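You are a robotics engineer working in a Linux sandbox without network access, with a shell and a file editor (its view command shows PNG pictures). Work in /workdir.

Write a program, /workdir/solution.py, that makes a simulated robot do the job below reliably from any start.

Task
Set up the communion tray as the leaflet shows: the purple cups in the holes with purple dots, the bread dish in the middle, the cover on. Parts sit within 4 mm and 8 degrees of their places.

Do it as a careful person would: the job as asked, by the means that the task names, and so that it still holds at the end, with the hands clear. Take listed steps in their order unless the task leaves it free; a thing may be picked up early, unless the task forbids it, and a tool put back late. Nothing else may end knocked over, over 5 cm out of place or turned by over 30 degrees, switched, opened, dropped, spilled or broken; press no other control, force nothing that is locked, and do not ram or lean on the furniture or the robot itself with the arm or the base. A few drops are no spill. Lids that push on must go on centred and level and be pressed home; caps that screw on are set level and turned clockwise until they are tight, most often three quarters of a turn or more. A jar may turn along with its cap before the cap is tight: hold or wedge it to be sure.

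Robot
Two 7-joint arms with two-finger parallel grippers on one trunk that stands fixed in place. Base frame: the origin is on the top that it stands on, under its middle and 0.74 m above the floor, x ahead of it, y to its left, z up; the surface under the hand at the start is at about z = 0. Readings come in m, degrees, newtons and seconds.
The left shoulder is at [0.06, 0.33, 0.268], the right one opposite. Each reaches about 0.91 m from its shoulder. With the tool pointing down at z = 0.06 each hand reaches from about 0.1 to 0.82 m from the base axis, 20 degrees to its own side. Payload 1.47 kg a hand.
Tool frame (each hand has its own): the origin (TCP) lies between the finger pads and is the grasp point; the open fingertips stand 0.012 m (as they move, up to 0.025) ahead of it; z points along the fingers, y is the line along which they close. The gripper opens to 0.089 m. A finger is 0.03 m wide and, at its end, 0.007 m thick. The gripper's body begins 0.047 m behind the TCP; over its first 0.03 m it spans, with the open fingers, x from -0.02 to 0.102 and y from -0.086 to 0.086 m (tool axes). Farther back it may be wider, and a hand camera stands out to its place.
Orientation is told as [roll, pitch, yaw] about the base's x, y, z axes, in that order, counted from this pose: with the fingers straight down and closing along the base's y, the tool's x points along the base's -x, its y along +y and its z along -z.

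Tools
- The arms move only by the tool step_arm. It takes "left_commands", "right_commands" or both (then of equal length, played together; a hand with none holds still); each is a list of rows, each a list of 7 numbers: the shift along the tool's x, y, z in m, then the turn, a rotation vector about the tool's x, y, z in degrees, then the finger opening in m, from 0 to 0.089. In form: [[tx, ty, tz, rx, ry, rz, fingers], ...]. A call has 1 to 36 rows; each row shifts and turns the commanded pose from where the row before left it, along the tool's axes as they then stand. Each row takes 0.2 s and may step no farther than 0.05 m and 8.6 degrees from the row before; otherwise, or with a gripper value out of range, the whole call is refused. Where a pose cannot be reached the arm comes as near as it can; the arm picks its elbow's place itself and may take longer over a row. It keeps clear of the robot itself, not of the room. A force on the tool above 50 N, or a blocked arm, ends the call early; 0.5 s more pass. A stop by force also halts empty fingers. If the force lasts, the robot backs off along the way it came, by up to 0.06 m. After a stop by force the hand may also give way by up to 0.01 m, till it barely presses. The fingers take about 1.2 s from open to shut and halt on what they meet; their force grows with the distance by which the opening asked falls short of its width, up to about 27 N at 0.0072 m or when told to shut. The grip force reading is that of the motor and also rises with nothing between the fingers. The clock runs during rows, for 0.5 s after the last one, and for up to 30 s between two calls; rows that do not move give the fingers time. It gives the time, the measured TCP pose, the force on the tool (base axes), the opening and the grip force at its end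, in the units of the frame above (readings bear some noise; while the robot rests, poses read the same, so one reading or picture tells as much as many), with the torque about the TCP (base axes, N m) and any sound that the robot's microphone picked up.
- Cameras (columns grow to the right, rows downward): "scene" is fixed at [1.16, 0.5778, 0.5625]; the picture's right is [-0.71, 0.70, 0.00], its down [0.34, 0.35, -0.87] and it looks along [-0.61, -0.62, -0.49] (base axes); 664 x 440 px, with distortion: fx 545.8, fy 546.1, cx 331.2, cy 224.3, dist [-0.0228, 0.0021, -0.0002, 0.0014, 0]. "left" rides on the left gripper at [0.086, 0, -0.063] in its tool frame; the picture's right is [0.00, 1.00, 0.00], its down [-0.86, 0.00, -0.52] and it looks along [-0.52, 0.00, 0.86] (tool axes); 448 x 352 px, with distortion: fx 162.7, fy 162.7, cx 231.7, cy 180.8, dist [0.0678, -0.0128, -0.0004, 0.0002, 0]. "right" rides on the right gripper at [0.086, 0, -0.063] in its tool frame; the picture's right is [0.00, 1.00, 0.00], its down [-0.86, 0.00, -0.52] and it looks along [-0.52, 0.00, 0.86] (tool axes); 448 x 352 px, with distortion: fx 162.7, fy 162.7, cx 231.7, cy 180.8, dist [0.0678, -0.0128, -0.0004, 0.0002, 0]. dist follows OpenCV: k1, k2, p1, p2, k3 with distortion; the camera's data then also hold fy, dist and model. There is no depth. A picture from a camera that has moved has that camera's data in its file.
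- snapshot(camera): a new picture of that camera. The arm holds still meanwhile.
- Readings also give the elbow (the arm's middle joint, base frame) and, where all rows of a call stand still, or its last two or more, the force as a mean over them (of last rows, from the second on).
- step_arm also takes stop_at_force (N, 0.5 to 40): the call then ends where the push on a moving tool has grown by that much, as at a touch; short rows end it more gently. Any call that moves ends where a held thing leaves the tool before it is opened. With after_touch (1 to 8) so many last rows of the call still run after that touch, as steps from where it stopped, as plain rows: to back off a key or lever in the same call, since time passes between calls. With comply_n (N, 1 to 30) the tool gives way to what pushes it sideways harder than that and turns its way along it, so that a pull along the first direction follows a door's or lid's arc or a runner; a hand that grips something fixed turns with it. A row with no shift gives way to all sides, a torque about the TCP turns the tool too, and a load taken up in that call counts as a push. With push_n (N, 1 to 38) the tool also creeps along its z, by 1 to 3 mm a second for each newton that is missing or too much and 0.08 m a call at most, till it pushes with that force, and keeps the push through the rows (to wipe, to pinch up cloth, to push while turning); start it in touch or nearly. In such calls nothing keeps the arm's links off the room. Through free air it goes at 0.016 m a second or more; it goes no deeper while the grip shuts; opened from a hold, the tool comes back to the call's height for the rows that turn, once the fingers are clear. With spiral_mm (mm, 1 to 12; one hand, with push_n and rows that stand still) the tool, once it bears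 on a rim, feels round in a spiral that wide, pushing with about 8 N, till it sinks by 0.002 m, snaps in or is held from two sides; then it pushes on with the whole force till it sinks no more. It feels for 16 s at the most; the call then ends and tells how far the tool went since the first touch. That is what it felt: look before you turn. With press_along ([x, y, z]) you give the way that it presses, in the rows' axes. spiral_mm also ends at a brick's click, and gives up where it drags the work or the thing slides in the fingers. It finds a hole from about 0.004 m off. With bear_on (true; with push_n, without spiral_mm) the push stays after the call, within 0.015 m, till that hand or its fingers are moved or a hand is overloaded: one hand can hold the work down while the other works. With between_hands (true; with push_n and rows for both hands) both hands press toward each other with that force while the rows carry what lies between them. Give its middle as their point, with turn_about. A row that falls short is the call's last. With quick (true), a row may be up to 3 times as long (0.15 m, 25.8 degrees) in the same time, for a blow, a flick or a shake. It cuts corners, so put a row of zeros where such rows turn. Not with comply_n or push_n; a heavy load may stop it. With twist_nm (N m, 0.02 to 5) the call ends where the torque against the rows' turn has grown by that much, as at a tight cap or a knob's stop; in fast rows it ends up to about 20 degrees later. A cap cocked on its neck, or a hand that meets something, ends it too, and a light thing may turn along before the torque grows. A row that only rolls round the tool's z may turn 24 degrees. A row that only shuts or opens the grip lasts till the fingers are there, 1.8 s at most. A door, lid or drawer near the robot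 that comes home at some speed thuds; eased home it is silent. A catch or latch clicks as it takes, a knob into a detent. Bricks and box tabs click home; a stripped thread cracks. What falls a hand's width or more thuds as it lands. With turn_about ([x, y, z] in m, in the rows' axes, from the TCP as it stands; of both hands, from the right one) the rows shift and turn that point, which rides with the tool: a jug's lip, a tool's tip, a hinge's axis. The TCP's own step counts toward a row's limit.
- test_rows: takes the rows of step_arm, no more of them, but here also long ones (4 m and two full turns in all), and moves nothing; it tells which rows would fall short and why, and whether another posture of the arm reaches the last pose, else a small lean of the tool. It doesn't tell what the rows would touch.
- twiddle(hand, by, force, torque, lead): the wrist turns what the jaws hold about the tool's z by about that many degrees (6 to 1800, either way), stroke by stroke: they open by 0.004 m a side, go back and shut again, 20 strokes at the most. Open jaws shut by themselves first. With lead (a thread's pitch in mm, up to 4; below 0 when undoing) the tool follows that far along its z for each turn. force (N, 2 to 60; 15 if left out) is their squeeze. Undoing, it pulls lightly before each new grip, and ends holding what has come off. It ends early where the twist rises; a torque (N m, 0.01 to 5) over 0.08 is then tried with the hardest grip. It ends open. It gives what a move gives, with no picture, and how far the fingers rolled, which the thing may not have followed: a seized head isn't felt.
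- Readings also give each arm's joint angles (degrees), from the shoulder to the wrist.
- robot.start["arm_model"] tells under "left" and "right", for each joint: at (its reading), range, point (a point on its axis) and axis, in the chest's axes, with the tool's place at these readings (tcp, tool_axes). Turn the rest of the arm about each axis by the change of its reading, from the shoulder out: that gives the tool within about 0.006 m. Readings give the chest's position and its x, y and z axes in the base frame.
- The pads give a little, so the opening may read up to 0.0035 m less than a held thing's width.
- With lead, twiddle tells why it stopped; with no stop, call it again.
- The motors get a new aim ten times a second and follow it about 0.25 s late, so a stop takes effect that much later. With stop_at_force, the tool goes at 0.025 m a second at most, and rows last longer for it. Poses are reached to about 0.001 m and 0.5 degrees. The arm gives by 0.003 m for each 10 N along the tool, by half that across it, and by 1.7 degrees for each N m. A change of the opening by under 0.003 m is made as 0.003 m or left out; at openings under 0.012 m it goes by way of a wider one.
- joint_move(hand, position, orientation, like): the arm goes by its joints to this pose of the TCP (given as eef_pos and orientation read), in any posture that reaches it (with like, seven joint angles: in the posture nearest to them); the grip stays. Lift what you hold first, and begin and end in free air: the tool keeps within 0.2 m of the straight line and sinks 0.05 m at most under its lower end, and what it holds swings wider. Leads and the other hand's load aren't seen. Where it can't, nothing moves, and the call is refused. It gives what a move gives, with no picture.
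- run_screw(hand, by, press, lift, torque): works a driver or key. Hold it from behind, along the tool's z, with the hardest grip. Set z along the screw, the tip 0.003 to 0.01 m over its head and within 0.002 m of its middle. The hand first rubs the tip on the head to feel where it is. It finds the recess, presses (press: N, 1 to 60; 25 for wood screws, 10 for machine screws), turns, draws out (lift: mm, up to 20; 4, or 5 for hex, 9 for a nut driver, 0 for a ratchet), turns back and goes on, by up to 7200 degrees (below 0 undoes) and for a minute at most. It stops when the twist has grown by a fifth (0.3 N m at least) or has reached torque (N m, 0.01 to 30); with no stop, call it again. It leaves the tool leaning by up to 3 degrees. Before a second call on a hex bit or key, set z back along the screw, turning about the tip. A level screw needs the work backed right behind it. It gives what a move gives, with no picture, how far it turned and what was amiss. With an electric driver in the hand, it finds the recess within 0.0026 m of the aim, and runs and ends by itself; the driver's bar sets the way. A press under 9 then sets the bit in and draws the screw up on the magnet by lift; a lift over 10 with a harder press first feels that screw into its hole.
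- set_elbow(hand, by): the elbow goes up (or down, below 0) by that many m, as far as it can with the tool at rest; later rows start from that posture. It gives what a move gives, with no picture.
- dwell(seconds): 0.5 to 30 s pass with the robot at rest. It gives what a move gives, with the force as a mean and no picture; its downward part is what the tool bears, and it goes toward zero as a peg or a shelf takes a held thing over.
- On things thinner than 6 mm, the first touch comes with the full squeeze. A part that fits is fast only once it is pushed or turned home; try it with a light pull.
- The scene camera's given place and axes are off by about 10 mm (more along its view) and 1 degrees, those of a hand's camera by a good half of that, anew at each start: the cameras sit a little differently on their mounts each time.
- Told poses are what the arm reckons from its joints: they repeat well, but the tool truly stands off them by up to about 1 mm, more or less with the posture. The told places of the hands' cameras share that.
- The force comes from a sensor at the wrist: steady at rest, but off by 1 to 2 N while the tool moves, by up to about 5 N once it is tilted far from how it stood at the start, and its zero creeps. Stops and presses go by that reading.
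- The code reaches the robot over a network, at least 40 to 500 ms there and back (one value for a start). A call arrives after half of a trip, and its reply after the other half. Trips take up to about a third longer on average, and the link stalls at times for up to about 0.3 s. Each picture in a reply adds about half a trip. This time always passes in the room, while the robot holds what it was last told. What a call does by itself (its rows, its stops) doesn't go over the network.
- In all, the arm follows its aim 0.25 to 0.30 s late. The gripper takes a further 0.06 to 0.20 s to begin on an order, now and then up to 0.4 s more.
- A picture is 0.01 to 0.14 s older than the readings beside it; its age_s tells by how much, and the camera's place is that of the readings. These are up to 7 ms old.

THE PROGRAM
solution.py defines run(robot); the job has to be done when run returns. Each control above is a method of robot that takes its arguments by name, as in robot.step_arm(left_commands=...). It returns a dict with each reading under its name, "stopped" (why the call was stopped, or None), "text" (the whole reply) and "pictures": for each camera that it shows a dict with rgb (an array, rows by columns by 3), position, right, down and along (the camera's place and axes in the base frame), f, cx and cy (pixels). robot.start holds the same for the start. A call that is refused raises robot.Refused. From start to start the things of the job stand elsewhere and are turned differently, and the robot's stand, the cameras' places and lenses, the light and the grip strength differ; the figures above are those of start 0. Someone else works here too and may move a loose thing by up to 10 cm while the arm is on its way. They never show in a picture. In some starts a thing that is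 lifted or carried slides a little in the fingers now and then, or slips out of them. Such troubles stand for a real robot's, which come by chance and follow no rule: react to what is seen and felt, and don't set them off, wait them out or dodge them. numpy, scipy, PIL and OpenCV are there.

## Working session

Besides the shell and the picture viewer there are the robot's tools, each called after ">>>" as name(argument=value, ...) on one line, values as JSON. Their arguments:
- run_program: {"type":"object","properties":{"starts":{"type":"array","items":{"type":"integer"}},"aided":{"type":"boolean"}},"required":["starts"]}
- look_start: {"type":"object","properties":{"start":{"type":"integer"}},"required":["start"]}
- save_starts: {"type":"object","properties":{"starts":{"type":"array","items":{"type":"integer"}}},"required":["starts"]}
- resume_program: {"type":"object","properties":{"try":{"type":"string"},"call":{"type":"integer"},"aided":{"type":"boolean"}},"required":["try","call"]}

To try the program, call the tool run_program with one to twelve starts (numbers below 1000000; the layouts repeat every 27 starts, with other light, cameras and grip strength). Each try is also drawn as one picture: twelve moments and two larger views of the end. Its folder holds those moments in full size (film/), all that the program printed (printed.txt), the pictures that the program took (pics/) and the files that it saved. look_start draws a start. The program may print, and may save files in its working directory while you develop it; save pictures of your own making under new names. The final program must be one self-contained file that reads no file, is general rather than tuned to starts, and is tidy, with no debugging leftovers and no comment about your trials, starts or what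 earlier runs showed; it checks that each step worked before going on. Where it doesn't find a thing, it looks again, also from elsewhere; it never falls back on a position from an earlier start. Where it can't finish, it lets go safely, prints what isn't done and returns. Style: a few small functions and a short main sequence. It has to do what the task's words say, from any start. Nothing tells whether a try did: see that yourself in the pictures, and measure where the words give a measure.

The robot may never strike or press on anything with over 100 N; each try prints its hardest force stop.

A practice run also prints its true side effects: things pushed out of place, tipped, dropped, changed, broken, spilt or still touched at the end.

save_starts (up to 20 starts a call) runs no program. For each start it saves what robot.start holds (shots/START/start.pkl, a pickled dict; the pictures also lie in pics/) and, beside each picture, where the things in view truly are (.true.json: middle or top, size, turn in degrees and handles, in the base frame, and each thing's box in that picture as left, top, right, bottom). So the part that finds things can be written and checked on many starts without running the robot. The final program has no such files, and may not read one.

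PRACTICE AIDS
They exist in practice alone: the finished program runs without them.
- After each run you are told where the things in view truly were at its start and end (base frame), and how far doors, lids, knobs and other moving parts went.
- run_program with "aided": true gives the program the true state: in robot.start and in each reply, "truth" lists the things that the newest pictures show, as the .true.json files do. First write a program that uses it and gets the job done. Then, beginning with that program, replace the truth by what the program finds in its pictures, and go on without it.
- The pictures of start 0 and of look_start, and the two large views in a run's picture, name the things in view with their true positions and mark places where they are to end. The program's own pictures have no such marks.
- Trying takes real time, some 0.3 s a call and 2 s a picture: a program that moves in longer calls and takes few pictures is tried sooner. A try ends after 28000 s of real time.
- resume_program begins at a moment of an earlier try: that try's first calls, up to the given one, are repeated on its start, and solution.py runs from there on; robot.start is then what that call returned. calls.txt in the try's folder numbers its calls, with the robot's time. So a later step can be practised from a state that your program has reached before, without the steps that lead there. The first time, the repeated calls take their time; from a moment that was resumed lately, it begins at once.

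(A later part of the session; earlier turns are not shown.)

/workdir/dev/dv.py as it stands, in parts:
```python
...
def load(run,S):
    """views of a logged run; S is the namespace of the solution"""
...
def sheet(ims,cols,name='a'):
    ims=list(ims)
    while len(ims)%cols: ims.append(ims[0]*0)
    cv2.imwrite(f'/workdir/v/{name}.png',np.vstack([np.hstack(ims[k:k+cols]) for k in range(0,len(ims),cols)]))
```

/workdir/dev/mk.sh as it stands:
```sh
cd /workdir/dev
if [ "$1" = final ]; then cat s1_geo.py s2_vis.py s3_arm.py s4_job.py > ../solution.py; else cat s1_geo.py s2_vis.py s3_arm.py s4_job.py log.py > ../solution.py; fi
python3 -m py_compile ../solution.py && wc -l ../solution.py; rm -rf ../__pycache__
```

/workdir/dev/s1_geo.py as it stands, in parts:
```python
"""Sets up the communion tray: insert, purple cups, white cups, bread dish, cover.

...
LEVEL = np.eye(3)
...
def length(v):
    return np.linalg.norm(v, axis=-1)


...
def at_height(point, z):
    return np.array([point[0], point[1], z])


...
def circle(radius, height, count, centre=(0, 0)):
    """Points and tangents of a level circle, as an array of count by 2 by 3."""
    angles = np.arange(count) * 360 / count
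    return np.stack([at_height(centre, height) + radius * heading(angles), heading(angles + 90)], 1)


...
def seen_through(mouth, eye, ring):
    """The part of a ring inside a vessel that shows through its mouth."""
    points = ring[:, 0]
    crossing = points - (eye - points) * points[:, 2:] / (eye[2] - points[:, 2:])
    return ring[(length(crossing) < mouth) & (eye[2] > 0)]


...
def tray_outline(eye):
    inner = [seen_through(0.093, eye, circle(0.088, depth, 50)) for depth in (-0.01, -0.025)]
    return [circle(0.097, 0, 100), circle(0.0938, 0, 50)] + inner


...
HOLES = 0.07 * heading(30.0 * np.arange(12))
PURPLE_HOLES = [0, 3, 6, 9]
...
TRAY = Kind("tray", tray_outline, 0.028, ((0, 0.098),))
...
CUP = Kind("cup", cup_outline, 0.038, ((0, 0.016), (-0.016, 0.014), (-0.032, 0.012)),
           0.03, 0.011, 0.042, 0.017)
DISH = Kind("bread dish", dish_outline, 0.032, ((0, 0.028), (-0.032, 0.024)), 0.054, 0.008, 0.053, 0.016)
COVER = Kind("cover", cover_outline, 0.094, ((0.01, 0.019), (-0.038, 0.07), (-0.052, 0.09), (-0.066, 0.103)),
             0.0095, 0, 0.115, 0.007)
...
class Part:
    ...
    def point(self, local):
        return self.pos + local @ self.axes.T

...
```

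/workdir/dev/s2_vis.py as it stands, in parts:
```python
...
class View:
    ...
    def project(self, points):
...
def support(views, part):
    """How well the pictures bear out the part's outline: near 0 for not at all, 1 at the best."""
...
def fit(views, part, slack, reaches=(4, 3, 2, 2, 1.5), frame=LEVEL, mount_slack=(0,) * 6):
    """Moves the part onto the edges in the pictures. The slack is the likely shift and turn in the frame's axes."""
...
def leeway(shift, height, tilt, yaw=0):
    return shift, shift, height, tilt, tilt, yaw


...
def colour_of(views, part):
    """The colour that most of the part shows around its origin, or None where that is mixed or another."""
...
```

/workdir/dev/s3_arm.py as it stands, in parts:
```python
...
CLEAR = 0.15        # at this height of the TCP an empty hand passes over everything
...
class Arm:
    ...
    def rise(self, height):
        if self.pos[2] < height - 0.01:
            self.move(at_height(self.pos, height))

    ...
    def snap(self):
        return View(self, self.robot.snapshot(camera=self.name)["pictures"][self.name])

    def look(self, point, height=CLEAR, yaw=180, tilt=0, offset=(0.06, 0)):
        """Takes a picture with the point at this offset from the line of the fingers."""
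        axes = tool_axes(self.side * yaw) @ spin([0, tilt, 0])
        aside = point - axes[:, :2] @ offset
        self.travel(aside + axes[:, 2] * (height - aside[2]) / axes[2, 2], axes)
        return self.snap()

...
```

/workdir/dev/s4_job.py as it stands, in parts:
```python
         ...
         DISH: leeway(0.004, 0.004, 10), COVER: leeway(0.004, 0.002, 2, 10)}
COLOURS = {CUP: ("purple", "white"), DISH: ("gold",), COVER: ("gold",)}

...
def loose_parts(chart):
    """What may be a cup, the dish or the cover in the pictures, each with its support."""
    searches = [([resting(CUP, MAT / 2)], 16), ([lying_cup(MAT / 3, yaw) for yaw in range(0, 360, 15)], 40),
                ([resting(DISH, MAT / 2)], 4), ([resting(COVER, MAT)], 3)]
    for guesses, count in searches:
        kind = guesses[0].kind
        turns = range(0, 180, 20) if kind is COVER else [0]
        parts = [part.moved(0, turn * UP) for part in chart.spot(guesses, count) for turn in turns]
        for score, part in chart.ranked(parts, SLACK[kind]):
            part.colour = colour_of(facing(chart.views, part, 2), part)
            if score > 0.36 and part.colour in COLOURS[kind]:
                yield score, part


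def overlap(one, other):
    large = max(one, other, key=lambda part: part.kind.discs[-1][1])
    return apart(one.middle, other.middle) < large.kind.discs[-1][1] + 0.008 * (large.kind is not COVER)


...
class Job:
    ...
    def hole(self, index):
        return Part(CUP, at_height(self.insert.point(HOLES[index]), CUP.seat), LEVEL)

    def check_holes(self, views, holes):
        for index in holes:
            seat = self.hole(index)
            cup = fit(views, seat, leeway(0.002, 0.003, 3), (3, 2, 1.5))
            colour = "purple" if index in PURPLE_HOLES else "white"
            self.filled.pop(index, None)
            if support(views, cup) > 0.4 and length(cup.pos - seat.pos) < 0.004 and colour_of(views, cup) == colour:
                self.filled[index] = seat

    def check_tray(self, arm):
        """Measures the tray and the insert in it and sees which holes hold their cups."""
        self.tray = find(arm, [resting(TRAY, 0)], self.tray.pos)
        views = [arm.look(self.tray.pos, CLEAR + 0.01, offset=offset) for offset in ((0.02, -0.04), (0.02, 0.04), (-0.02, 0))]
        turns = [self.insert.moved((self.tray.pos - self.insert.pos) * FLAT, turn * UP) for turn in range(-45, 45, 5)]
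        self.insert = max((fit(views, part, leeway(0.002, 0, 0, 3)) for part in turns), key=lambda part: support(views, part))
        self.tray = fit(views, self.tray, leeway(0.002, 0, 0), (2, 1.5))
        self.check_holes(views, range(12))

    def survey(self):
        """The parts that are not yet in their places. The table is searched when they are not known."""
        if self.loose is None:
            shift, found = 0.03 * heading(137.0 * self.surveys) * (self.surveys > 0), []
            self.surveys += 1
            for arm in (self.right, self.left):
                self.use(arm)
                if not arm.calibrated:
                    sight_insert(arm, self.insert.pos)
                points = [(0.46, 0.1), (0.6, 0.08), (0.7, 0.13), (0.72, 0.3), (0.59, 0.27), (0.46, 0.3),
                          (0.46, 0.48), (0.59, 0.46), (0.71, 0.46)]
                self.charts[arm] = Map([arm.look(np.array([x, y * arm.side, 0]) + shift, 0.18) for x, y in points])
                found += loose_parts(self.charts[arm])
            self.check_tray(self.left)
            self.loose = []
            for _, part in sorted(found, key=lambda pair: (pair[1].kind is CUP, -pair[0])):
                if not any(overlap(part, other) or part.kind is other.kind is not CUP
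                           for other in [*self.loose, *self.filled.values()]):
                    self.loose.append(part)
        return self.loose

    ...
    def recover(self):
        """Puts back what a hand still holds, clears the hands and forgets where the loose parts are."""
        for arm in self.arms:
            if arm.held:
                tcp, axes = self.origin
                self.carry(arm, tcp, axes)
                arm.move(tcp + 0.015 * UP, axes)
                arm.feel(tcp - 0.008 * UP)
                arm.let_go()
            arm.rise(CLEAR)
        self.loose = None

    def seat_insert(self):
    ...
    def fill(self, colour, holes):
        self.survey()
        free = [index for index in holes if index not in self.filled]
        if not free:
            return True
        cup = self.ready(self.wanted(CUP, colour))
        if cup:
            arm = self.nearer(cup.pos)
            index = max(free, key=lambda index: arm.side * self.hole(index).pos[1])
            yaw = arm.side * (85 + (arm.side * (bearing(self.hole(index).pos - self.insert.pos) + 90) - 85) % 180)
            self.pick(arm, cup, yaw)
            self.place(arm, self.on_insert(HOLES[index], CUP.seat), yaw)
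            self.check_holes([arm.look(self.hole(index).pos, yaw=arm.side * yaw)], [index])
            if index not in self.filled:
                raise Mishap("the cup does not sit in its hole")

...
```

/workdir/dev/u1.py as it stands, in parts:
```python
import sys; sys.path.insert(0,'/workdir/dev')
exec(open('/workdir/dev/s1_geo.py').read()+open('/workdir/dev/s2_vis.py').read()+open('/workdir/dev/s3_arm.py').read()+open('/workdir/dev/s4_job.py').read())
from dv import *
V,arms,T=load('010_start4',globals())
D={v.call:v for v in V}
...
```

View /workdir/v/a.png

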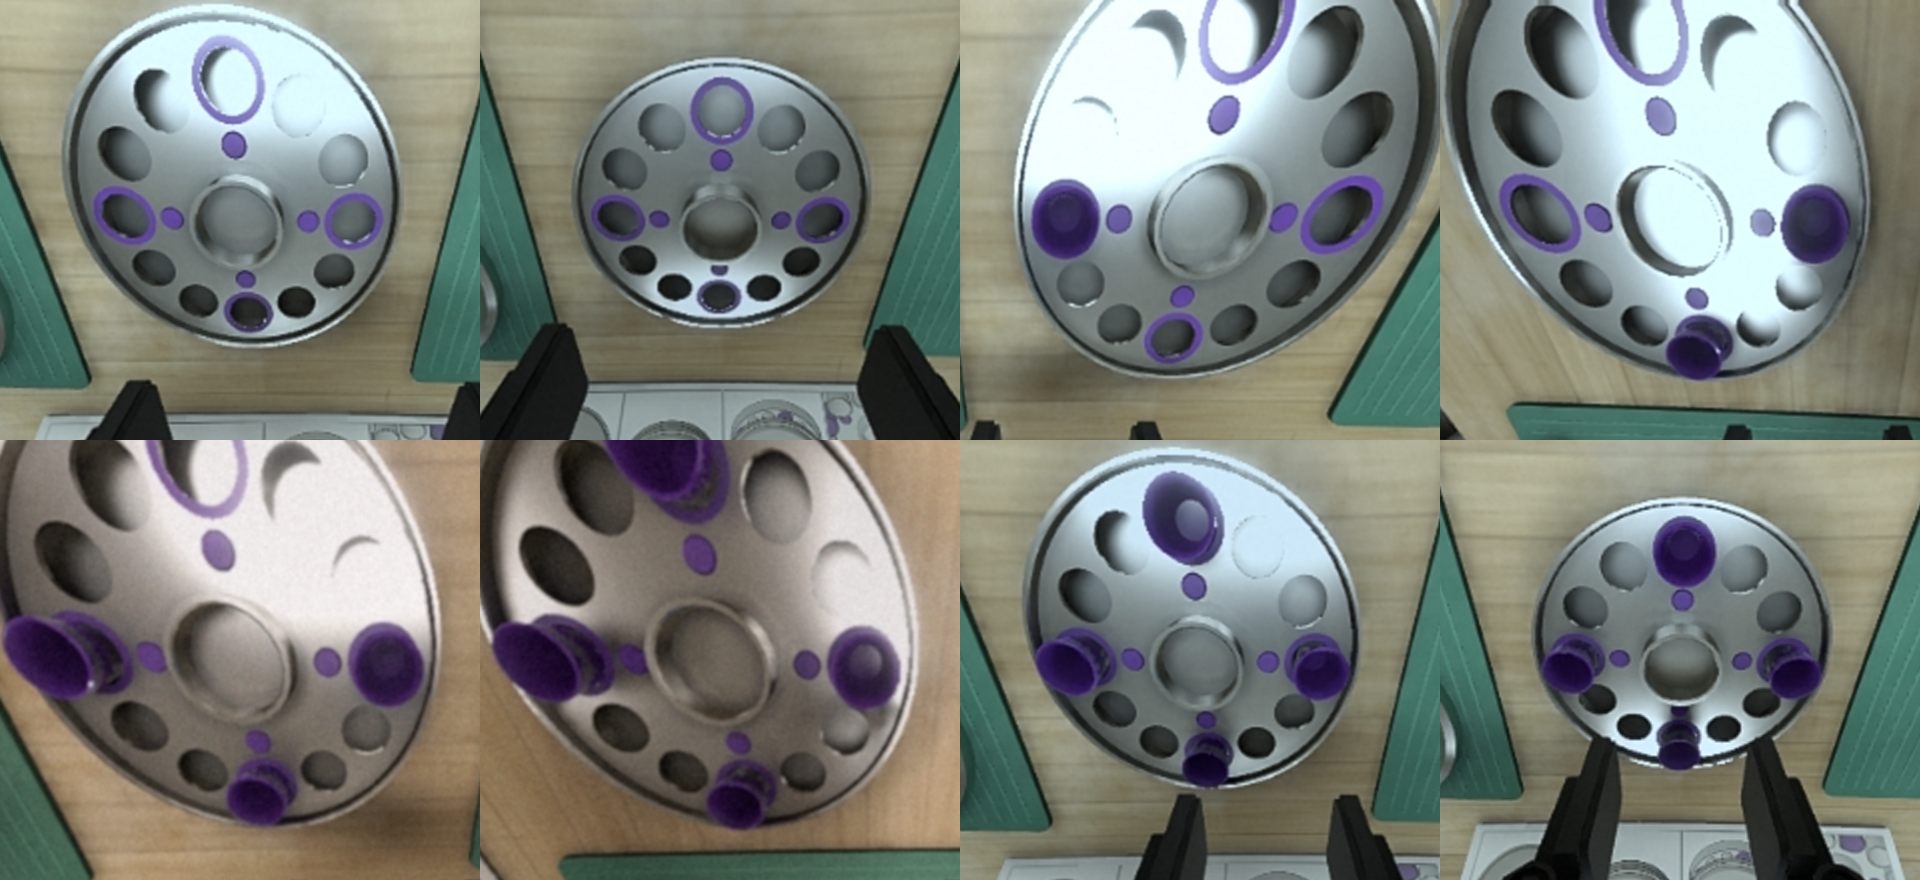

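```bash
cd /workdir; cat > dev/u2.py <<'E'
import sys; sys.path.insert(0,'/workdir/dev')
exec(open('/workdir/dev/s1_geo.py').read()+open('/workdir/dev/s2_vis.py').read()+open('/workdir/dev/s3_arm.py').read()+open('/workdir/dev/s4_job.py').read())
from dv import *
V,arms,T=load('010_start4',globals())
D={v.call:v for v in V}
for name,K in [('full',TRAY),('rim',replace(TRAY,outline=lambda eye:[circle(0.097, 0, 100), circle(0.0938, 0, 50)])),('out',replace(TRAY,outline=lambda eye:[circle(0.097, 0, 100)]))]:
  for calls in ([32],[35,38],[151],[154,157,160],[390,393,396]):
    vs=[D[c] for c in calls]
    t=[o for o in vs[-1].truth if o['name']=='communion tray'][0]
    p=Part(K,at_height(t['centre'],.028),LEVEL)
    f=fit(vs,p,leeway(.004,.001,0)); print(name,calls,((f.pos-p.pos)*1000).round(1),round(support(vs,f),2))
E
python3 dev/u2.py; sed -n 150,200p runs/010_start4/log.txt | cut -c1-170 | grep -v '^     '
```

```text
full [32] [-0.7  0.  -2.6] 0.82
full [35, 38] [ 1.7  0.1 -0.3] 0.85
full [151] [ 0.   1.1 -2.1] 0.6
full [154, 157, 160] [-0.9  0.6 -1. ] 0.58
full [390, 393, 396] [-0.2  0.6 -1.3] 0.52
rim [32] [-0.8 -0.3 -2.8] 0.86
rim [35, 38] [ 1.8  0.1 -0.4] 0.87
rim [151] [ 0.   1.1 -1.9] 0.87
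rim [154, 157, 160] [-0.9  0.6 -1.1] 0.86
rim [390, 393, 396] [-0.2  0.5 -1.3] 0.85
out [32] [-0.9 -0.4 -2.5] 0.85
out [35, 38] [ 0.4 -2.  -2.2] 0.8
out [151] [ 0.5  1.1 -4.2] 0.9
out [154, 157, 160] [ 0.2  0.6 -4.4] 0.88
out [390, 393, 396] [ 0.4  1.  -4.8] 0.88
 352.6 #398 pick [ right <purple cup [ 0.5847 -0.027   0.0226] t7 b-0 d[-0.3  2.  -0.4] t0 y-153.0> -90.763]
 357.7 #404   inspect.ranked [] -> [[0.841 <purple cup [ 0.5855 -0.0266  0.0222] t10 b-0 d[ 0.5  2.4 -0.8] t0 y-153.0>]]
 357.7 #404   pick.best_grasp [right] -> [0.038 [ 0.5862 -0.0317  0.0517] M]
 363.1 #408   pick.fit [[v407]] -> <purple cup [ 0.586  -0.0271  0.0222] t10 b-0 d[ 1.   1.9 -0.8] t0 y-153.0>
 363.1 #408   pick.support [[v407]] -> 0.644
 365.9 #409   feel True [ 1.8 -0.3  2.1] z 0.0538
 365.9 #409 MISHAP the fingers met something on the way to the cup
 365.9 #409 recover []
 416.3 #468   find.ranked [] -> [[0.566 < tray [ 0.5134 -0.0266  0.0115] t0 b0 d[ 0.4  1.4 -2.5] t0 y81.0>]]
 420.5 #477   check_tray.fit [[v470 v473 v476]] -> < tray [ 0.5127 -0.0272  0.0115] t0 b0 d[-0.3  0.8 -2.5] t0 y81.0>
 420.5 #477   holes [3, 6, 9] [0.85, 0.23, 0.2, 0.72, 0.12, 0.12, 0.67, 0.15, 0.12, 0.6, 0.16, 0.19]
 420.5 #477 survey
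 424.6 #478 pick [ right <purple cup [ 0.5837 -0.0286  0.0246] t3 b0 d[-1.3  0.4  1.6] t0 y-153.0> -90.775]
 430.5 #484   inspect.ranked [] -> [[0.823 <purple cup [ 0.5849 -0.0281  0.022 ] t5 b0 d[-0.1  0.9 -1. ] t0 y-153.0>]]
```

```bash
cd /workdir/dev; python3 - <<'E'
s=open('s1_geo.py').read()
s=s.replace("""    inner = [seen_through(0.093, eye, circle(0.088, depth, 50)) for depth in (-0.01, -0.025)]
    return [circle(0.097, 0, 100), circle(0.0938, 0, 50)] + inner
""","""    return [circle(0.097, 0, 100), circle(0.0938, 0, 50)]
""")
open('s1_geo.py','w').write(s)
s=open('s4_job.py').read()
s=s.replace("""        views = [arm.look(self.tray.pos, CLEAR + 0.01, offset=offset) for offset in ((0.02, -0.04), (0.02, 0.04), (-0.02, 0))]
""","""        views = [arm.look(self.tray.pos, CLEAR + 0.01, yaw, offset=(0.02, 0)) for yaw in (180, 250, 110)]
""")
s=s.replace("""            self.filled.pop(index, None)
            if support(views, cup) > 0.4 and length(cup.pos - seat.pos) < 0.004 and colour_of(views, cup) == colour:
                self.filled[index] = seat
""","""            if len(views) == 1:
                self.filled[index] = seat
""")
s=s.replace("""            self.check_holes([arm.look(self.hole(index).pos, yaw=arm.side * yaw)], [index])
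""","""            arm.rise(CLEAR)
            self.check_holes([arm.snap()], [index])
""")
s=s.replace("""                if not any(overlap(part, other) or part.kind is other.kind is not CUP
                           for other in [*self.loose, *self.filled.values()]):
                    self.loose.append(part)
""","""                alike = sum((other.kind, other.colour) == (part.kind, part.colour)
                            for other in [*self.loose, *self.filled.values()])
                if alike < STOCK[part.kind, part.colour] and not any(overlap(part, other) for other in [self.tray, *self.loose]):
                    self.loose.append(part)
""")
s=s.replace("""COLOURS = {CUP: ("purple", "white"), DISH: ("gold",), COVER: ("gold",)}""","""STOCK = {(CUP, "purple"): 4, (CUP, "white"): 8, (DISH, "gold"): 1, (COVER, "gold"): 1}""")
s=s.replace("""part.colour in COLOURS[kind]""","""(kind, part.colour) in STOCK""")
s=s.replace("""        return Part(CUP, at_height(self.insert.point(HOLES[index]), CUP.seat), LEVEL)""","""        return Part(CUP, at_height(self.insert.point(HOLES[index]), CUP.seat), LEVEL,
                    "purple" if index in PURPLE_HOLES else "white")""")
open('s4_job.py','w').write(s)
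E
sh mk.sh
```

```text
1003 ../solution.py
```

>>> run_program(starts=[4,0], aided=true)

```text
start 4: the program ran to its end; ended at 593 s after 465 calls; force stops 0; side effects: none; picture: runs/011_start4/film.png
truly, at the start (base frame, m): communion tray middle [0.513, -0.028, 0.014], turned 81.0 degrees; cup insert middle [0.425, -0.294, 0.015], turned -5.0 degrees; communion cup middle [0.673, -0.432, 0.025], turned -153.0 degrees; communion cup middle [0.68, -0.233, 0.025], turned 123.0 degrees; communion cup middle [0.662, -0.309, 0.025], turned -141.0 degrees; communion cup middle [0.6, -0.366, 0.025], turned 158.0 degrees; communion cup middle [0.681, -0.367, 0.025], turned 14.0 degrees; communion cup middle [0.601, -0.265, 0.025], turned 90.0 degrees; communion cup middle [0.675, 0.235, 0.025], turned 35.0 degrees; communion cup middle [0.659, 0.154, 0.025], turned 165.0 degrees; communion cup middle [0.629, 0.337, 0.025], turned 175.0 degrees; communion cup middle [0.592, 0.145, 0.025], turned 87.0 degrees; communion cup middle [0.596, 0.212, 0.025], turned 87.0 degrees; communion cup middle [0.6, 0.278, 0.025], turned 87.0 degrees; bread dish middle [0.597, -0.445, 0.02], turned 110.0 degrees; tray cover middle [0.46, 0.253, 0.058], turned 87.0 degrees
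truly, at the end (base frame, m): communion tray middle [0.514, -0.028, 0.014], turned 81.0 degrees; tray cover middle [0.515, -0.028, 0.073], turned -90.0 degrees; drain board middle [0.525, -0.298, 0.003], turned 90.0 degrees; drain board middle [0.523, 0.249, 0.003], turned 87.0 degrees
Trying again: the cup is not where it was.
The tray is set up.

start 0: the program ran to its end; ended at 836 s after 649 calls; force stops 0; side effects: none; picture: runs/011_start0/film.png
truly, at the start (base frame, m): communion tray middle [0.52, -0.025, 0.014], turned 172.0 degrees; cup insert middle [0.442, -0.394, 0.015], turned -49.0 degrees; communion cup middle [0.668, -0.259, 0.025], turned 90.0 degrees; communion cup middle [0.668, -0.192, 0.025], turned 90.0 degrees; communion cup middle [0.677, -0.345, 0.025], turned 89.0 degrees; communion cup middle [0.604, -0.325, 0.025], turned 90.0 degrees; communion cup middle [0.604, -0.192, 0.025], turned 90.0 degrees; communion cup middle [0.604, -0.259, 0.025], turned 90.0 degrees; communion cup middle [0.654, 0.314, 0.025], turned -92.0 degrees; communion cup middle [0.665, 0.138, 0.025], turned 90.0 degrees; communion cup middle [0.731, 0.223, 0.012], turned 84.0 degrees; communion cup middle [0.601, 0.138, 0.025], turned 90.0 degrees; communion cup middle [0.601, 0.205, 0.025], turned 90.0 degrees; communion cup middle [0.601, 0.271, 0.025], turned 90.0 degrees; bread dish middle [0.669, -0.439, 0.02], turned -75.0 degrees; tray cover middle [0.462, 0.238, 0.058], turned 90.0 degrees
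truly, at the end (base frame, m): communion tray middle [0.522, -0.025, 0.014], turned 172.0 degrees; cup insert middle [0.523, -0.024, 0.027], turned -91.0 degrees; communion cup middle [0.522, -0.094, 0.023], turned 90.0 degrees; communion cup middle [0.555, -0.085, 0.023], turned 98.0 degrees; communion cup middle [0.581, -0.06, 0.023], turned 88.0 degrees; communion cup middle [0.592, -0.025, 0.023], turned 89.0 degrees; communion cup middle [0.486, -0.085, 0.023], turned 100.0 degrees; communion cup middle [0.461, -0.057, 0.023], turned 97.0 degrees; communion cup middle [0.452, -0.024, 0.023], turned -93.0 degrees; communion cup middle [0.487, 0.038, 0.023], turned 89.0 degrees; communion cup middle [0.653, 0.219, 0.019], turned -34.0 degrees; communion cup middle [0.523, 0.046, 0.023], turned 85.0 degrees; communion cup middle [0.559, 0.038, 0.023], turned 82.0 degrees; communion cup middle [0.461, 0.012, 0.023], turned 98.0 degrees; bread dish middle [0.669, -0.439, 0.02], turned -75.0 degrees; tray cover middle [0.462, 0.238, 0.058], turned 90.0 degrees
Trying again: the left arm does not get to its place.
Trying again: the table was not felt.
Trying again: the table was not felt.
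Trying again: the left arm does not get to its place.
Trying again: the left arm does not get to its place.
Not done: the white cups in their holes; the bread dish in the middle; the cover on
```

```bash
cd /workdir; grep -n -A22 'shift \[' runs/011_start0/log.txt | cut -c1-200 | head -90
```

```text
223: 406.7 #451 shift [ left <white cup [0.7318 0.2241 0.0116] t89 b-0 d[ 0.8  1.1 -0.4] t85 y84.0>]
224- 406.7 #451   shift.free_spot [left] -> [[0.6475 0.2237 0.006 ] ]
225- 406.7 #451 pick [ left <white cup [0.7318 0.2241 0.0116] t89 b-0 d[ 0.8  1.1 -0.4] t85 y84.0>]
226- 412.2 #457   inspect.ranked [] -> [[0.649 <white cup [0.7294 0.2244 0.0113] t94 b-0 d[-1.6  1.4 -0.7] t85 y84.0>]]
227- 412.2 #457   pick.best_grasp [left] -> [0.116 [0.7454 0.2244 0.0225] M]
228- 415.8 #461   pick.fit [[v460]] -> <white cup [0.7294 0.2253 0.0113] t94 b-0 d[-1.6  2.3 -0.7] t85 y84.0>
229- 415.8 #461   pick.support [[v460]] -> 0.303
230- 418.1 #462   feel False [ 1.8 -0.5  3.5] z 0.026
231- 420.3 #463   grip 0.024 0.0293 15.6 [0.1, 0.0, -0.1]
232- 430.2 #468   feel True [-0.2  0.7  3.8] z 0.0318
233- 431.8 #469   grip 0.055 0.0552 0.1 [0.2, 0.2, -0.2]
234: 434.7 #472 shift [ left <white cup [0.6474 0.2243 0.0171] t94 b-125 FALSE>]
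235- 434.7 #472   shift.free_spot [left] -> [[0.6475 0.2132 0.006 ] ]
236- 434.7 #472 pick [ left <white cup [0.6474 0.2243 0.0171] t94 b-125 FALSE>]
237- 441.4 #478   inspect.ranked [] -> [[0.826 <white cup [0.6472 0.2207 0.0201] t85 b-125 d[1.2 0.7 1.1] t84 y-42.0>]]
238- 441.4 #478   pick.best_grasp [left] -> [0.017 [0.638  0.2076 0.0342] M]
239- 446.6 #482   pick.fit [[v481]] -> <white cup [0.6456 0.2191 0.0201] t85 b-125 d[-0.4 -0.9  1.1] t84 y-42.0>
240- 446.6 #482   pick.support [[v481]] -> 0.677
241- 448.9 #483   feel False [1.3 0.7 0.3] z 0.0345
242- 451.1 #484   grip 0.024 0.0295 15.2 [-0.1, 0.3, 0.0]
243- 457.7 #490 MISHAP the left arm does not get to its place
244- 457.7 #490   MOVE left [0.652 0.219 0.059] [-3.8  0.4 42.9] [-13.8, 83.0, 38.2, 22.4, 11.6, 112.6, -118.6]
245- 457.7 #490 recover []
246- 462.8 #493   feel True [-0.7  0.3  8. ] z 0.0345
247- 464.2 #494   grip 0.043 0.0424 0.2 [0.0, 0.2, 0.0]
248- 515.8 #554   find.ranked [] -> [[0.759 < tray [ 0.5239 -0.0248  0.013 ] t0 b0 d[ 1.9  0.2 -1. ] t0 y172.0>]]
249- 524.5 #563   check_tray.fit [[v556 v559 v562]] -> < tray [ 0.5236 -0.0248  0.013 ] t0 b0 d[ 1.6  0.2 -1. ] t0 y172.0>
250- 524.5 #563   holes [0, 2, 3, 4, 5, 6, 7, 8, 9, 10, 11] [0.77, 0.16, 0.62, 0.61, 0.76, 0.66, 0.62, 0.59, 0.76, 0.64, 0.58, 0.44]
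251- 524.5 #563 survey
252-           <gold bread dish [ 0.6689 -0.441   0.0176] t8 b0 d[-0.1 -2.  -2.4] t12 y-75.0>
253-           <gold cover [0.4629 0.239  0.0574] t0 b94 d[0.9 1.  4.4] t0 y90.0>
254-           <white cup [0.6467 0.221  0.017 ] t88 b-120 d[-0.3  1.  -2. ] t84 y-39.0>
255: 524.5 #563 shift [ left <white cup [0.6467 0.221  0.017 ] t88 b-120 d[-0.3  1.  -2. ] t84 y-39.0>]
256- 524.5 #563   shift.free_spot [left] -> [[0.637  0.1514 0.006 ] ]
257- 524.5 #563 pick [ left <white cup [0.6467 0.221  0.017 ] t88 b-120 d[-0.3  1.  -2. ] t84 y-39.0>]
258- 531.2 #569   inspect.ranked [] -> [[0.764 <white cup [0.6482 0.221  0.0196] t84 b-120 d[1.2 1.  0.6] t84 y-39.0>]]
259- 531.2 #569   pick.best_grasp [left] -> [0.014 [0.6402 0.2073 0.034 ] M]
260- 536.4 #573   pick.fit [[v572]] -> <white cup [0.6473 0.2197 0.0196] t84 b-120 d[ 0.3 -0.3  0.6] t84 y-39.0>
261- 536.4 #573   pick.support [[v572]] -> 0.549
262- 538.8 #574   feel False [-0.1  0.  -0.2] z 0.0338
263- 541.0 #575   grip 0.024 0.0293 14.2 [-0.1, 0.1, -0.3]
264- 548.9 #581   feel False [-2.3 -0.2 22.4] z 0.0605
265- 548.9 #581 MISHAP the table was not felt
266- 548.9 #581 recover []
267- 555.3 #585   feel True [ 0.4 -0.7  6.3] z 0.0321
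268- 556.7 #586   grip 0.043 0.0433 0.0 [0.0, 0.0, -0.6]
269- 588.1 #618   joint_move [34.7, -4.4, 2.6, 130.5, 0.0, 53.7, 37.2]
270- 606.2 #647   find.ranked [] -> [[0.763 < tray [ 0.5236 -0.0247  0.0131] t0 b0 d[ 1.6  0.3 -0.9] t0 y172.0>]]
271- 614.2 #656   check_tray.fit [[v649 v652 v655]] -> < tray [ 0.5236 -0.0247  0.0131] t0 b0 d[ 1.6  0.3 -0.9] t0 y172.0>
272- 614.2 #656   holes [0, 2, 3, 4, 5, 6, 7, 8, 9, 10, 11] [0.79, 0.19, 0.6, 0.58, 0.73, 0.65, 0.61, 0.57, 0.75, 0.63, 0.66, 0.41]
273- 614.2 #656 survey
274-           <gold bread dish [ 0.669  -0.4397  0.0195] t8 b0 d[-0.  -0.7 -0.5] t12 y-75.0>
275-           <gold cover [0.4626 0.2391 0.0537] t1 b95 d[0.7 1.2 0.7] t0 y90.0>
276-           <white cup [0.6513 0.2199 0.0176] t88 b-120 d[ 1.3  0.9 -1.4] t84 y-38.0>
277: 614.2 #656 shift [ left <white cup [0.6513 0.2199 0.0176] t88 b-120 d[ 1.3  0.9 -1.4] t84 y-38.0>]
278- 614.2 #656   shift.free_spot [left] -> [[0.637  0.1512 0.006 ] ]
279- 614.2 #656 pick [ left <white cup [0.6513 0.2199 0.0176] t88 b-120 d[ 1.3  0.9 -1.4] t84 y-38.0>]
280- 620.9 #662   inspect.ranked [] -> [[0.800 <white cup [0.6511 0.2198 0.0192] t84 b-120 d[1.1 0.8 0.2] t84 y-38.0>]]
281- 620.9 #662   pick.best_grasp [left] -> [0.017 [0.643  0.206  0.0336] M]
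282- 626.0 #666   pick.fit [[v665]] -> <white cup [0.6506 0.2188 0.0192] t84 b-120 d[ 0.6 -0.2  0.2] t84 y-38.0>
283- 626.0 #666   pick.support [[v665]] -> 0.593
284- 628.3 #667   feel False [-0.9  0.3 -0.9] z 0.0327
285- 630.3 #668   grip 0.024 0.0293 15.3 [-0.1, -0.2, -0.2]
286- 637.4 #673   feel False [-2.2 -0.7 21.5] z 0.0596
287- 637.4 #673 MISHAP the table was not felt
288- 637.4 #673 recover []
289- 643.7 #677   feel True [-0.3  0.3  7.6] z 0.0323
290- 645.0 #678   grip 0.043 0.0433 0.1 [-0.2, 0.0, -0.5]
291- 677.7 #710   joint_move [28.6, -6.6, 1.3, 132.3, 0.5, 54.8, 29.4]
292- 699.2 #739   find.ranked [] -> [[0.768 < tray [ 0.5237 -0.0247  0.013 ] t0 b0 d[ 1.7  0.3 -1. ] t0 y172.0>]]
293- 707.1 #748   check_tray.fit [[v741 v744 v747]] -> < tray [ 0.5236 -0.0247  0.013 ] t0 b0 d[ 1.6  0.3 -1. ] t0 y172.0>
294- 707.1 #748   holes [0, 2, 3, 4, 5, 6, 7, 8, 9, 10, 11] [0.78, 0.17, 0.64, 0.61, 0.74, 0.62, 0.66, 0.56, 0.74, 0.63, 0.58, 0.38]
295- 707.1 #748 survey
296-           <gold bread dish [ 0.6697 -0.441   0.0185] t8 b-0 d[ 0.7 -2.  -1.5] t12 y-75.0>
297-           <gold cover [0.4627 0.2383 0.0531] t1 b95 d[0.8 0.3 0.1] t0 y90.0>
298-           <white cup [0.6505 0.2209 0.018 ] t86 b-120 d[-0.5  0.9 -1. ] t84 y-37.0>
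299: 707.1 #748 shift [ left <white cup [0.6505 0.2209 0.018 ] t86 b-120 d[-0.5  0.9 -1. ] t84 y-37.0>]
300- 707.1 #748   shift.free_spot [left] -> [[0.6258 0.2794 0.006 ] ]
301- 707.1 #748 pick [ left <white cup [0.6505 0.2209 0.018 ] t86 b-120 d[-0.5  0.9 -1. ] t84 y-37.0>]
302- 713.7 #754   inspect.ranked [] -> [[0.829 <white cup [0.6517 0.2206 0.0199] t84 b-121 d[0.7 0.6 0.9] t84 y-37.0>]]
303- 713.7 #754   pick.best_grasp [left] -> [0.018 [0.6436 0.2069 0.0343] M]
304- 718.9 #758   pick.fit [[v757]] -> <white cup [0.6505 0.2192 0.0199] t84 b-121 d[-0.5 -0.8  0.9] t84 y-37.0>
305- 718.9 #758   pick.support [[v757]] -> 0.654
306- 721.2 #759   feel False [ 0.1  0.2 -1. ] z 0.0333
307- 723.4 #760   grip 0.024 0.0295 15.7 [-0.3, -0.1, -0.5]
308- 732.2 #766 MISHAP the left arm does not get to its place
309- 732.2 #766   MOVE left [0.629 0.284 0.06 ] [-4.  -0.4 32.1] [-17.7, 83.2, 23.5, 22.4, 24.1, 119.5, -125.6]
310- 732.2 #766 recover []
311- 738.6 #770   feel True [ 0.5 -0.2  7.7] z 0.033
312- 740.0 #771   grip 0.043 0.0435 0.0 [-0.2, -0.2, -0.6]
```

```bash
cd /workdir; grep -B6 -A3 'MISHAP' runs/011_start4/log.txt | cut -c1-200; grep 'holes' runs/011_start*/log.txt | cut -c1-200; tail -32 runs/011_start4/log.txt | cut -c1-200
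```

```text
 267.8 #282   holes [0, 3, 6, 9, 10] [0.78]
 267.8 #282 pick [ right <white cup [ 0.6814 -0.2324  0.0261] t4 b-0 d[1.4 0.6 1.1] t0 y123.0> -210.881]
 271.1 #288   inspect.ranked [] -> [[0.913 <white cup [ 0.6806 -0.2333  0.0295] t4 b-0 d[ 0.6 -0.3  4.5] t0 y123.0>]]
 271.1 #288   pick.best_grasp [right] -> [0.025 [ 0.6825 -0.2328  0.0594] M]
 274.2 #292   pick.fit [[v291]] -> <white cup [ 0.6808 -0.2332  0.0295] t4 b-0 FALSE>
 274.2 #292   pick.support [[v291]] -> -0.033
 274.2 #292 MISHAP the cup is not where it was
 274.2 #292 recover []
 325.5 #351   find.ranked [] -> [[0.876 < tray [ 0.514  -0.0275  0.0114] t0 b0 d[ 1.   0.5 -2.6] t0 y81.0>]]
 334.8 #360   check_tray.fit [[v353 v356 v359]] -> < tray [ 0.5137 -0.0275  0.0114] t0 b0 d[ 0.7  0.5 -2.6] t0 y81.0>
runs/011_start0/log.txt: 137.7 #161   holes [] [0.47, 0.15, 0.21, 0.31, 0.25, 0.19, 0.22, 0.24, 0.26, 0.47, 0.18, 0.14]
runs/011_start0/log.txt: 159.9 #185   holes [3] [0.55]
runs/011_start0/log.txt: 183.0 #209   holes [3, 6] [0.61]
runs/011_start0/log.txt: 206.4 #234   holes [3, 6, 9] [0.65]
runs/011_start0/log.txt: 228.7 #258   holes [0, 3, 6, 9] [0.7]
runs/011_start0/log.txt: 252.0 #282   holes [0, 3, 6, 8, 9] [0.51]
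runs/011_start0/log.txt: 273.1 #306   holes [0, 3, 6, 8, 9, 10] [0.79]
runs/011_start0/log.txt: 307.7 #348   holes [0, 3, 6, 7, 8, 9, 10] [0.62]
runs/011_start0/log.txt: 331.9 #372   holes [0, 3, 6, 7, 8, 9, 10, 11] [0.71]
runs/011_start0/log.txt: 359.1 #397   holes [0, 3, 4, 6, 7, 8, 9, 10, 11] [0.57]
runs/011_start0/log.txt: 384.3 #427   holes [0, 2, 3, 4, 6, 7, 8, 9, 10, 11] [0.61]
runs/011_start0/log.txt: 406.7 #451   holes [0, 2, 3, 4, 5, 6, 7, 8, 9, 10, 11] [0.64]
runs/011_start0/log.txt: 524.5 #563   holes [0, 2, 3, 4, 5, 6, 7, 8, 9, 10, 11] [0.77, 0.16, 0.62, 0.61, 0.76, 0.66, 0.62, 0.59, 0.76, 0.64, 0.58, 0.44]
runs/011_start0/log.txt: 614.2 #656   holes [0, 2, 3, 4, 5, 6, 7, 8, 9, 10, 11] [0.79, 0.19, 0.6, 0.58, 0.73, 0.65, 0.61, 0.57, 0.75, 0.63, 0.66, 0.41]
runs/011_start0/log.txt: 707.1 #748   holes [0, 2, 3, 4, 5, 6, 7, 8, 9, 10, 11] [0.78, 0.17, 0.64, 0.61, 0.74, 0.62, 0.66, 0.56, 0.74, 0.63, 0.58, 0.38]
runs/011_start0/log.txt: 800.6 #840   holes [0, 2, 3, 4, 5, 6, 7, 8, 9, 10, 11] [0.77, 0.17, 0.58, 0.67, 0.73, 0.63, 0.64, 0.56, 0.77, 0.62, 0.56, 0.44]
runs/011_start4/log.txt: 146.7 #161   holes [] [0.46, 0.14, 0.16, 0.37, 0.22, 0.13, 0.26, 0.17, 0.22, 0.49, 0.15, 0.13]
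runs/011_start4/log.txt: 169.5 #185   holes [3] [0.71]
runs/011_start4/log.txt: 193.5 #209   holes [0, 3] [0.8]
runs/011_start4/log.txt: 219.7 #234   holes [0, 3, 9] [0.57]
runs/011_start4/log.txt: 245.2 #258   holes [0, 3, 6, 9] [0.73]
runs/011_start4/log.txt: 267.8 #282   holes [0, 3, 6, 9, 10] [0.78]
runs/011_start4/log.txt: 334.8 #360   holes [0, 3, 6, 9, 10] [0.8, 0.14, 0.15, 0.7, 0.2, 0.18, 0.68, 0.18, 0.18, 0.63, 0.6, 0.17]
runs/011_start4/log.txt: 358.2 #384   holes [0, 3, 4, 6, 9, 10] [0.61]
runs/011_start4/log.txt: 378.7 #408   holes [0, 2, 3, 4, 6, 9, 10] [0.8]
runs/011_start4/log.txt: 402.0 #432   holes [0, 2, 3, 4, 5, 6, 9, 10] [0.77]
runs/011_start4/log.txt: 426.2 #456   holes [0, 1, 2, 3, 4, 5, 6, 9, 10] [0.66]
runs/011_start4/log.txt: 453.1 #481   holes [0, 1, 2, 3, 4, 5, 6, 8, 9, 10] [0.63]
runs/011_start4/log.txt: 475.9 #505   holes [0, 1, 2, 3, 4, 5, 6, 8, 9, 10, 11] [0.76]
runs/011_start4/log.txt: 498.9 #529   holes [0, 1, 2, 3, 4, 5, 6, 7, 8, 9, 10, 11] [0.71]
runs/011_start4/log.txt: 557.5 #592   holes [0, 1, 2, 3, 4, 5, 6, 7, 8, 9, 10, 11] [0.74, 0.58, 0.66, 0.68, 0.76, 0.65, 0.67, 0.63, 0.68, 0.69, 0.63, 0.66]
 519.4 #549   feel True [-0.1  0.8 20.8] z 0.0725
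 520.3 #552   place.fit [[v551] M] -> <gold bread dish [ 0.5158 -0.0282  0.0707] t3 b2 d[-3.2 -0.2 -2.3] t6 y111.0>
 520.3 #552   goal.fit [[v551]] -> < insert [ 0.5157 -0.0279  0.0194] t0 b-1 d[ 0.7 -0.9  0.4] t0 y-1.0>
 520.3 #552   goal.support [[v551]] -> 0.375
 523.7 #555   feel True [ 0.5 -0.4 21.6] z 0.0735
 524.6 #558   place.fit [[v557] M] -> <gold bread dish [ 0.5141 -0.0278  0.0707] t0 b2 d[-3.9 -0.8 -3.3] t3 y111.0>
 524.6 #558   goal.fit [[v557]] -> < insert [ 0.5153 -0.0277  0.0194] t0 b-1 d[ 0.3 -0.7  0.4] t0 y-1.0>
 524.6 #558   goal.support [[v557]] -> 0.358
 528.9 #561   feel True [ 1.  -0.4  5. ] z 0.0572
 530.4 #562   grip 0.067 0.0673 0.0 [-0.3, -0.2, 0.8]
 534.5 #569   inspect.ranked [] -> [[0.902 < bread dish [ 0.5159 -0.0281  0.0365] t2 b-0 d[ 0.9 -0.1 -0.5] t0 y109.0>]]
 538.0 #570   MOVE right [ 0.47 -0.46  0.26] [ 3.   0.3 -3. ] [50.6, -18.1, -61.7, 120.1, -16.5, 69.7, -4.1]
 540.2 #571   joint_move [-16.6, -7.8, -0.9, 120.6, 0.2, 67.5, -17.8]
 543.5 #574   find.ranked [] -> [[0.808 < tray [ 0.5142 -0.0275  0.0116] t0 b0 d[ 0.2  0.5 -2.4] t0 y81.0>]]
 544.7 #577   find.ranked [] -> [[0.725 < tray [ 0.5126 -0.0292  0.0128] t0 b0 d[-1.4 -1.2 -1.2] t0 y81.0>]]
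 546.5 #580   find.ranked [] -> [[0.786 < tray [ 0.5136 -0.027   0.0131] t0 b0 d[-0.4  1.  -0.9] t0 y81.0>]]
 548.6 #583   find.ranked [] -> [[0.718 < tray [0.4522 0.2553 0.0139] t0 b0 FALSE>]]
 557.5 #592   check_tray.fit [[v585 v588 v591]] -> < tray [ 0.5136 -0.0268  0.013 ] t0 b0 d[-0.4  1.2 -1. ] t0 y81.0>
 557.5 #592   holes [0, 1, 2, 3, 4, 5, 6, 7, 8, 9, 10, 11] [0.74, 0.58, 0.66, 0.68, 0.76, 0.65, 0.67, 0.63, 0.68, 0.69, 0.63, 0.66]
 557.5 #592 pick [ left <gold cover [0.4591 0.2529 0.0541] t0 b83 d[-0.9 -0.1  1.1] t0 y87.0>]
 562.2 #598   inspect.ranked [] -> [[0.704 <gold cover [0.4592 0.2532 0.0541] t1 b87 d[-0.7  0.2  1.1] t0 y87.0>]]
 562.2 #598   pick.best_grasp [left] -> [0.149 [0.4602 0.2532 0.1011] M]
 566.2 #602   pick.fit [[v601]] -> <gold cover [0.4598 0.2527 0.0541] t1 b87 d[-0.  -0.3  1.1] t0 y87.0>
 566.2 #602   pick.support [[v601]] -> 0.636
 569.2 #603   feel False [-0.4  0.2 -1. ] z 0.1001
 570.9 #604   grip 0.0035 0.0099 14.8 [-0.1, -0.3, 0.0]
 570.9 #604 place [ left  90]
 578.5 #609   place.fit [[v608] M] -> <gold cover [ 0.512  -0.0268  0.0921] t1 b-90 d[-0.9  1.2  0.1] t1 y-90.0>
 582.3 #612   feel True [0.2 0.4 7.7] z 0.115
 583.8 #613   grip 0.0225 0.0223 0.0 [-0.1, 0.1, 0.0]
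 589.2 #620   inspect.ranked [] -> [[0.693 < cover [ 0.5147 -0.0276  0.0696] t1 b90 d[-0.2  0.4  1.6] t0 y-90.0>]]
 592.6 #621 cpu 23.09613751
```

```bash
cd /workdir; grep -A14 'pick .*dish' runs/011_start4/log.txt | cut -c1-170; cat > dev/hd.py <<'E'
import sys; sys.path.insert(0,'/workdir/dev')
exec(''.join(open(f'/workdir/dev/{n}.py').read() for n in ('s1_geo','s2_vis','s3_arm','s4_job')))
from dv import *
def crop(v,p,half,zoom,gain=1):
    im=cv2.resize(np.clip(v.picture['rgb'][...,::-1]*float(gain),0,255).astype(np.uint8),None,fx=zoom,fy=zoom,interpolation=cv2.INTER_CUBIC)
    return cv2.getRectSubPix(im,(2*half*zoom,2*half*zoom),tuple(map(float,np.clip((v.project(p)+.5)*zoom,0,[448*zoom-1,352*zoom-1]))))
def tru(v,name,near=None):
    T=[o for o in v.truth if name in o['name']]
    return min(T,key=lambda o:0 if near is None else length(o['centre']-near)) if T else None
E
cat > dev/u3.py <<'E'
exec(open('/workdir/dev/hd.py').read())
V,arms,T=load('011_start4',globals())
D={v.call:v for v in V}
ims=[]
for v in V:
    if 530<v.call<570:
        o=tru(v,'dish'); print(v.call,o and {k:o[k] for k in o if k in('centre','size','yaw','tilt','foot_top_z')})
        if o: ims.append(crop(v,np.array(o['centre']),56,4))
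sheet(ims,4)
m=pickle.load(open('/workdir/runs/011_start4/log.pkl','rb'))[0][2]['arm_model']['left']
print(m)
E
python3 dev/u3.py
```

```text
 498.9 #529 pick [ right <gold bread dish [ 0.5987 -0.4466  0.0193] t7 b-0 d[ 1.7 -1.6 -0.7] t12 y110.0>]
 503.4 #535   inspect.ranked [] -> [[0.838 <gold bread dish [ 0.5969 -0.4445  0.0165] t9 b-0 d[-0.1  0.5 -3.5] t12 y110.0>]]
 503.4 #535   pick.best_grasp [right] -> [0.251 [ 0.598  -0.4481  0.0402] M]
 506.5 #539   pick.fit [[v538]] -> <gold bread dish [ 0.5955 -0.445   0.0165] t9 b-0 d[-1.5 -0.  -3.5] t12 y110.0>
 506.5 #539   pick.support [[v538]] -> 0.657
 508.9 #540   feel False [-0.8 -0.2  0. ] z 0.0402
 511.2 #541   grip 0.048 0.0555 25.3 [-0.6, -0.6, 1.3]
 511.2 #541 place [ right  180]
 516.0 #546   place.fit [[v545] M] -> <gold bread dish [ 0.5132 -0.0267  0.0726] t0 b2 d[-1.8 -0.7 -2.4] t4 y112.0>
 516.0 #546   goal.fit [[v545]] -> < insert [ 0.5156 -0.0276  0.0194] t0 b-1 d[ 0.6 -0.6  0.4] t0 y-1.0>
 516.0 #546   goal.support [[v545]] -> 0.393
 519.4 #549   feel True [-0.1  0.8 20.8] z 0.0725
 520.3 #552   place.fit [[v551] M] -> <gold bread dish [ 0.5158 -0.0282  0.0707] t3 b2 d[-3.2 -0.2 -2.3] t6 y111.0>
 520.3 #552   goal.fit [[v551]] -> < insert [ 0.5157 -0.0279  0.0194] t0 b-1 d[ 0.7 -0.9  0.4] t0 y-1.0>
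 520.3 #552   goal.support [[v551]] -> 0.375
531 {'centre': [0.597, -0.445, 0.02], 'size': [0.056, 0.056, 0.032], 'yaw': 110.0, 'tilt': 12, 'foot_top_z': [-0.003, 0.043]}
534 {'centre': [0.597, -0.445, 0.02], 'size': [0.056, 0.056, 0.032], 'yaw': 110.0, 'tilt': 12, 'foot_top_z': [-0.003, 0.043]}
538 {'centre': [0.597, -0.445, 0.02], 'size': [0.056, 0.056, 0.032], 'yaw': 110.0, 'tilt': 12, 'foot_top_z': [-0.003, 0.043]}
545 {'centre': [0.515, -0.026, 0.075], 'size': [0.056, 0.056, 0.032], 'yaw': 112.0, 'tilt': 4, 'foot_top_z': [0.056, 0.093]}
551 {'centre': [0.519, -0.028, 0.073], 'size': [0.056, 0.056, 0.032], 'yaw': 111.0, 'tilt': 6, 'foot_top_z': [0.055, 0.092]}
557 {'centre': [0.518, -0.027, 0.074], 'size': [0.056, 0.056, 0.032], 'yaw': 111.0, 'tilt': 3, 'foot_top_z': [0.056, 0.091]}
565 {'centre': [0.515, -0.028, 0.037], 'size': [0.056, 0.056, 0.032], 'yaw': 109.0, 'tilt': 0, 'foot_top_z': [0.021, 0.053]}
568 {'centre': [0.515, -0.028, 0.037], 'size': [0.056, 0.056, 0.032], 'yaw': 109.0, 'tilt': 0, 'foot_top_z': [0.021, 0.053]}
{'at': [40.24, -11.16, -13.01, 117.6, -2.63, 73.4, -151.76], 'range': [[-175.0, 175.0], [-116.0, 118.0], [-175.0, 175.0], [-3.0, 181.0], [-175.0, 175.0], [-95.0, 178.0], [-175.0, 175.0]], 'point': [[0.06, 0.33, 0.0], [0.06, 0.33, 0.0], [0.0167, 0.3666, 0.2875], [0.0627, 0.3432, 0.2974], [0.373, 0.1807, 0.2731], [0.373, 0.1807, 0.2731], [0.4398, 0.1449, 0.176]], 'axis': [[0.0, 0.0, -1.0], [0.646, 0.7633, 0.0], [0.1477, -0.125, -0.9811], [0.4608, 0.8865, -0.0436], [-0.844, 0.4528, 0.2874], [0.4729, 0.8811, 0.0003], [0.0014, -0.0011, 1.0]], 'slides': [False, False, False, False, False, False, False], 'tcp': [0.4396, 0.1451, 0.0262], 'tool_axes': [[-1.0, -0.0004, 0.0014], [-0.0004, 1.0, 0.0011], [-0.0014, 0.0011, -1.0]]}
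```

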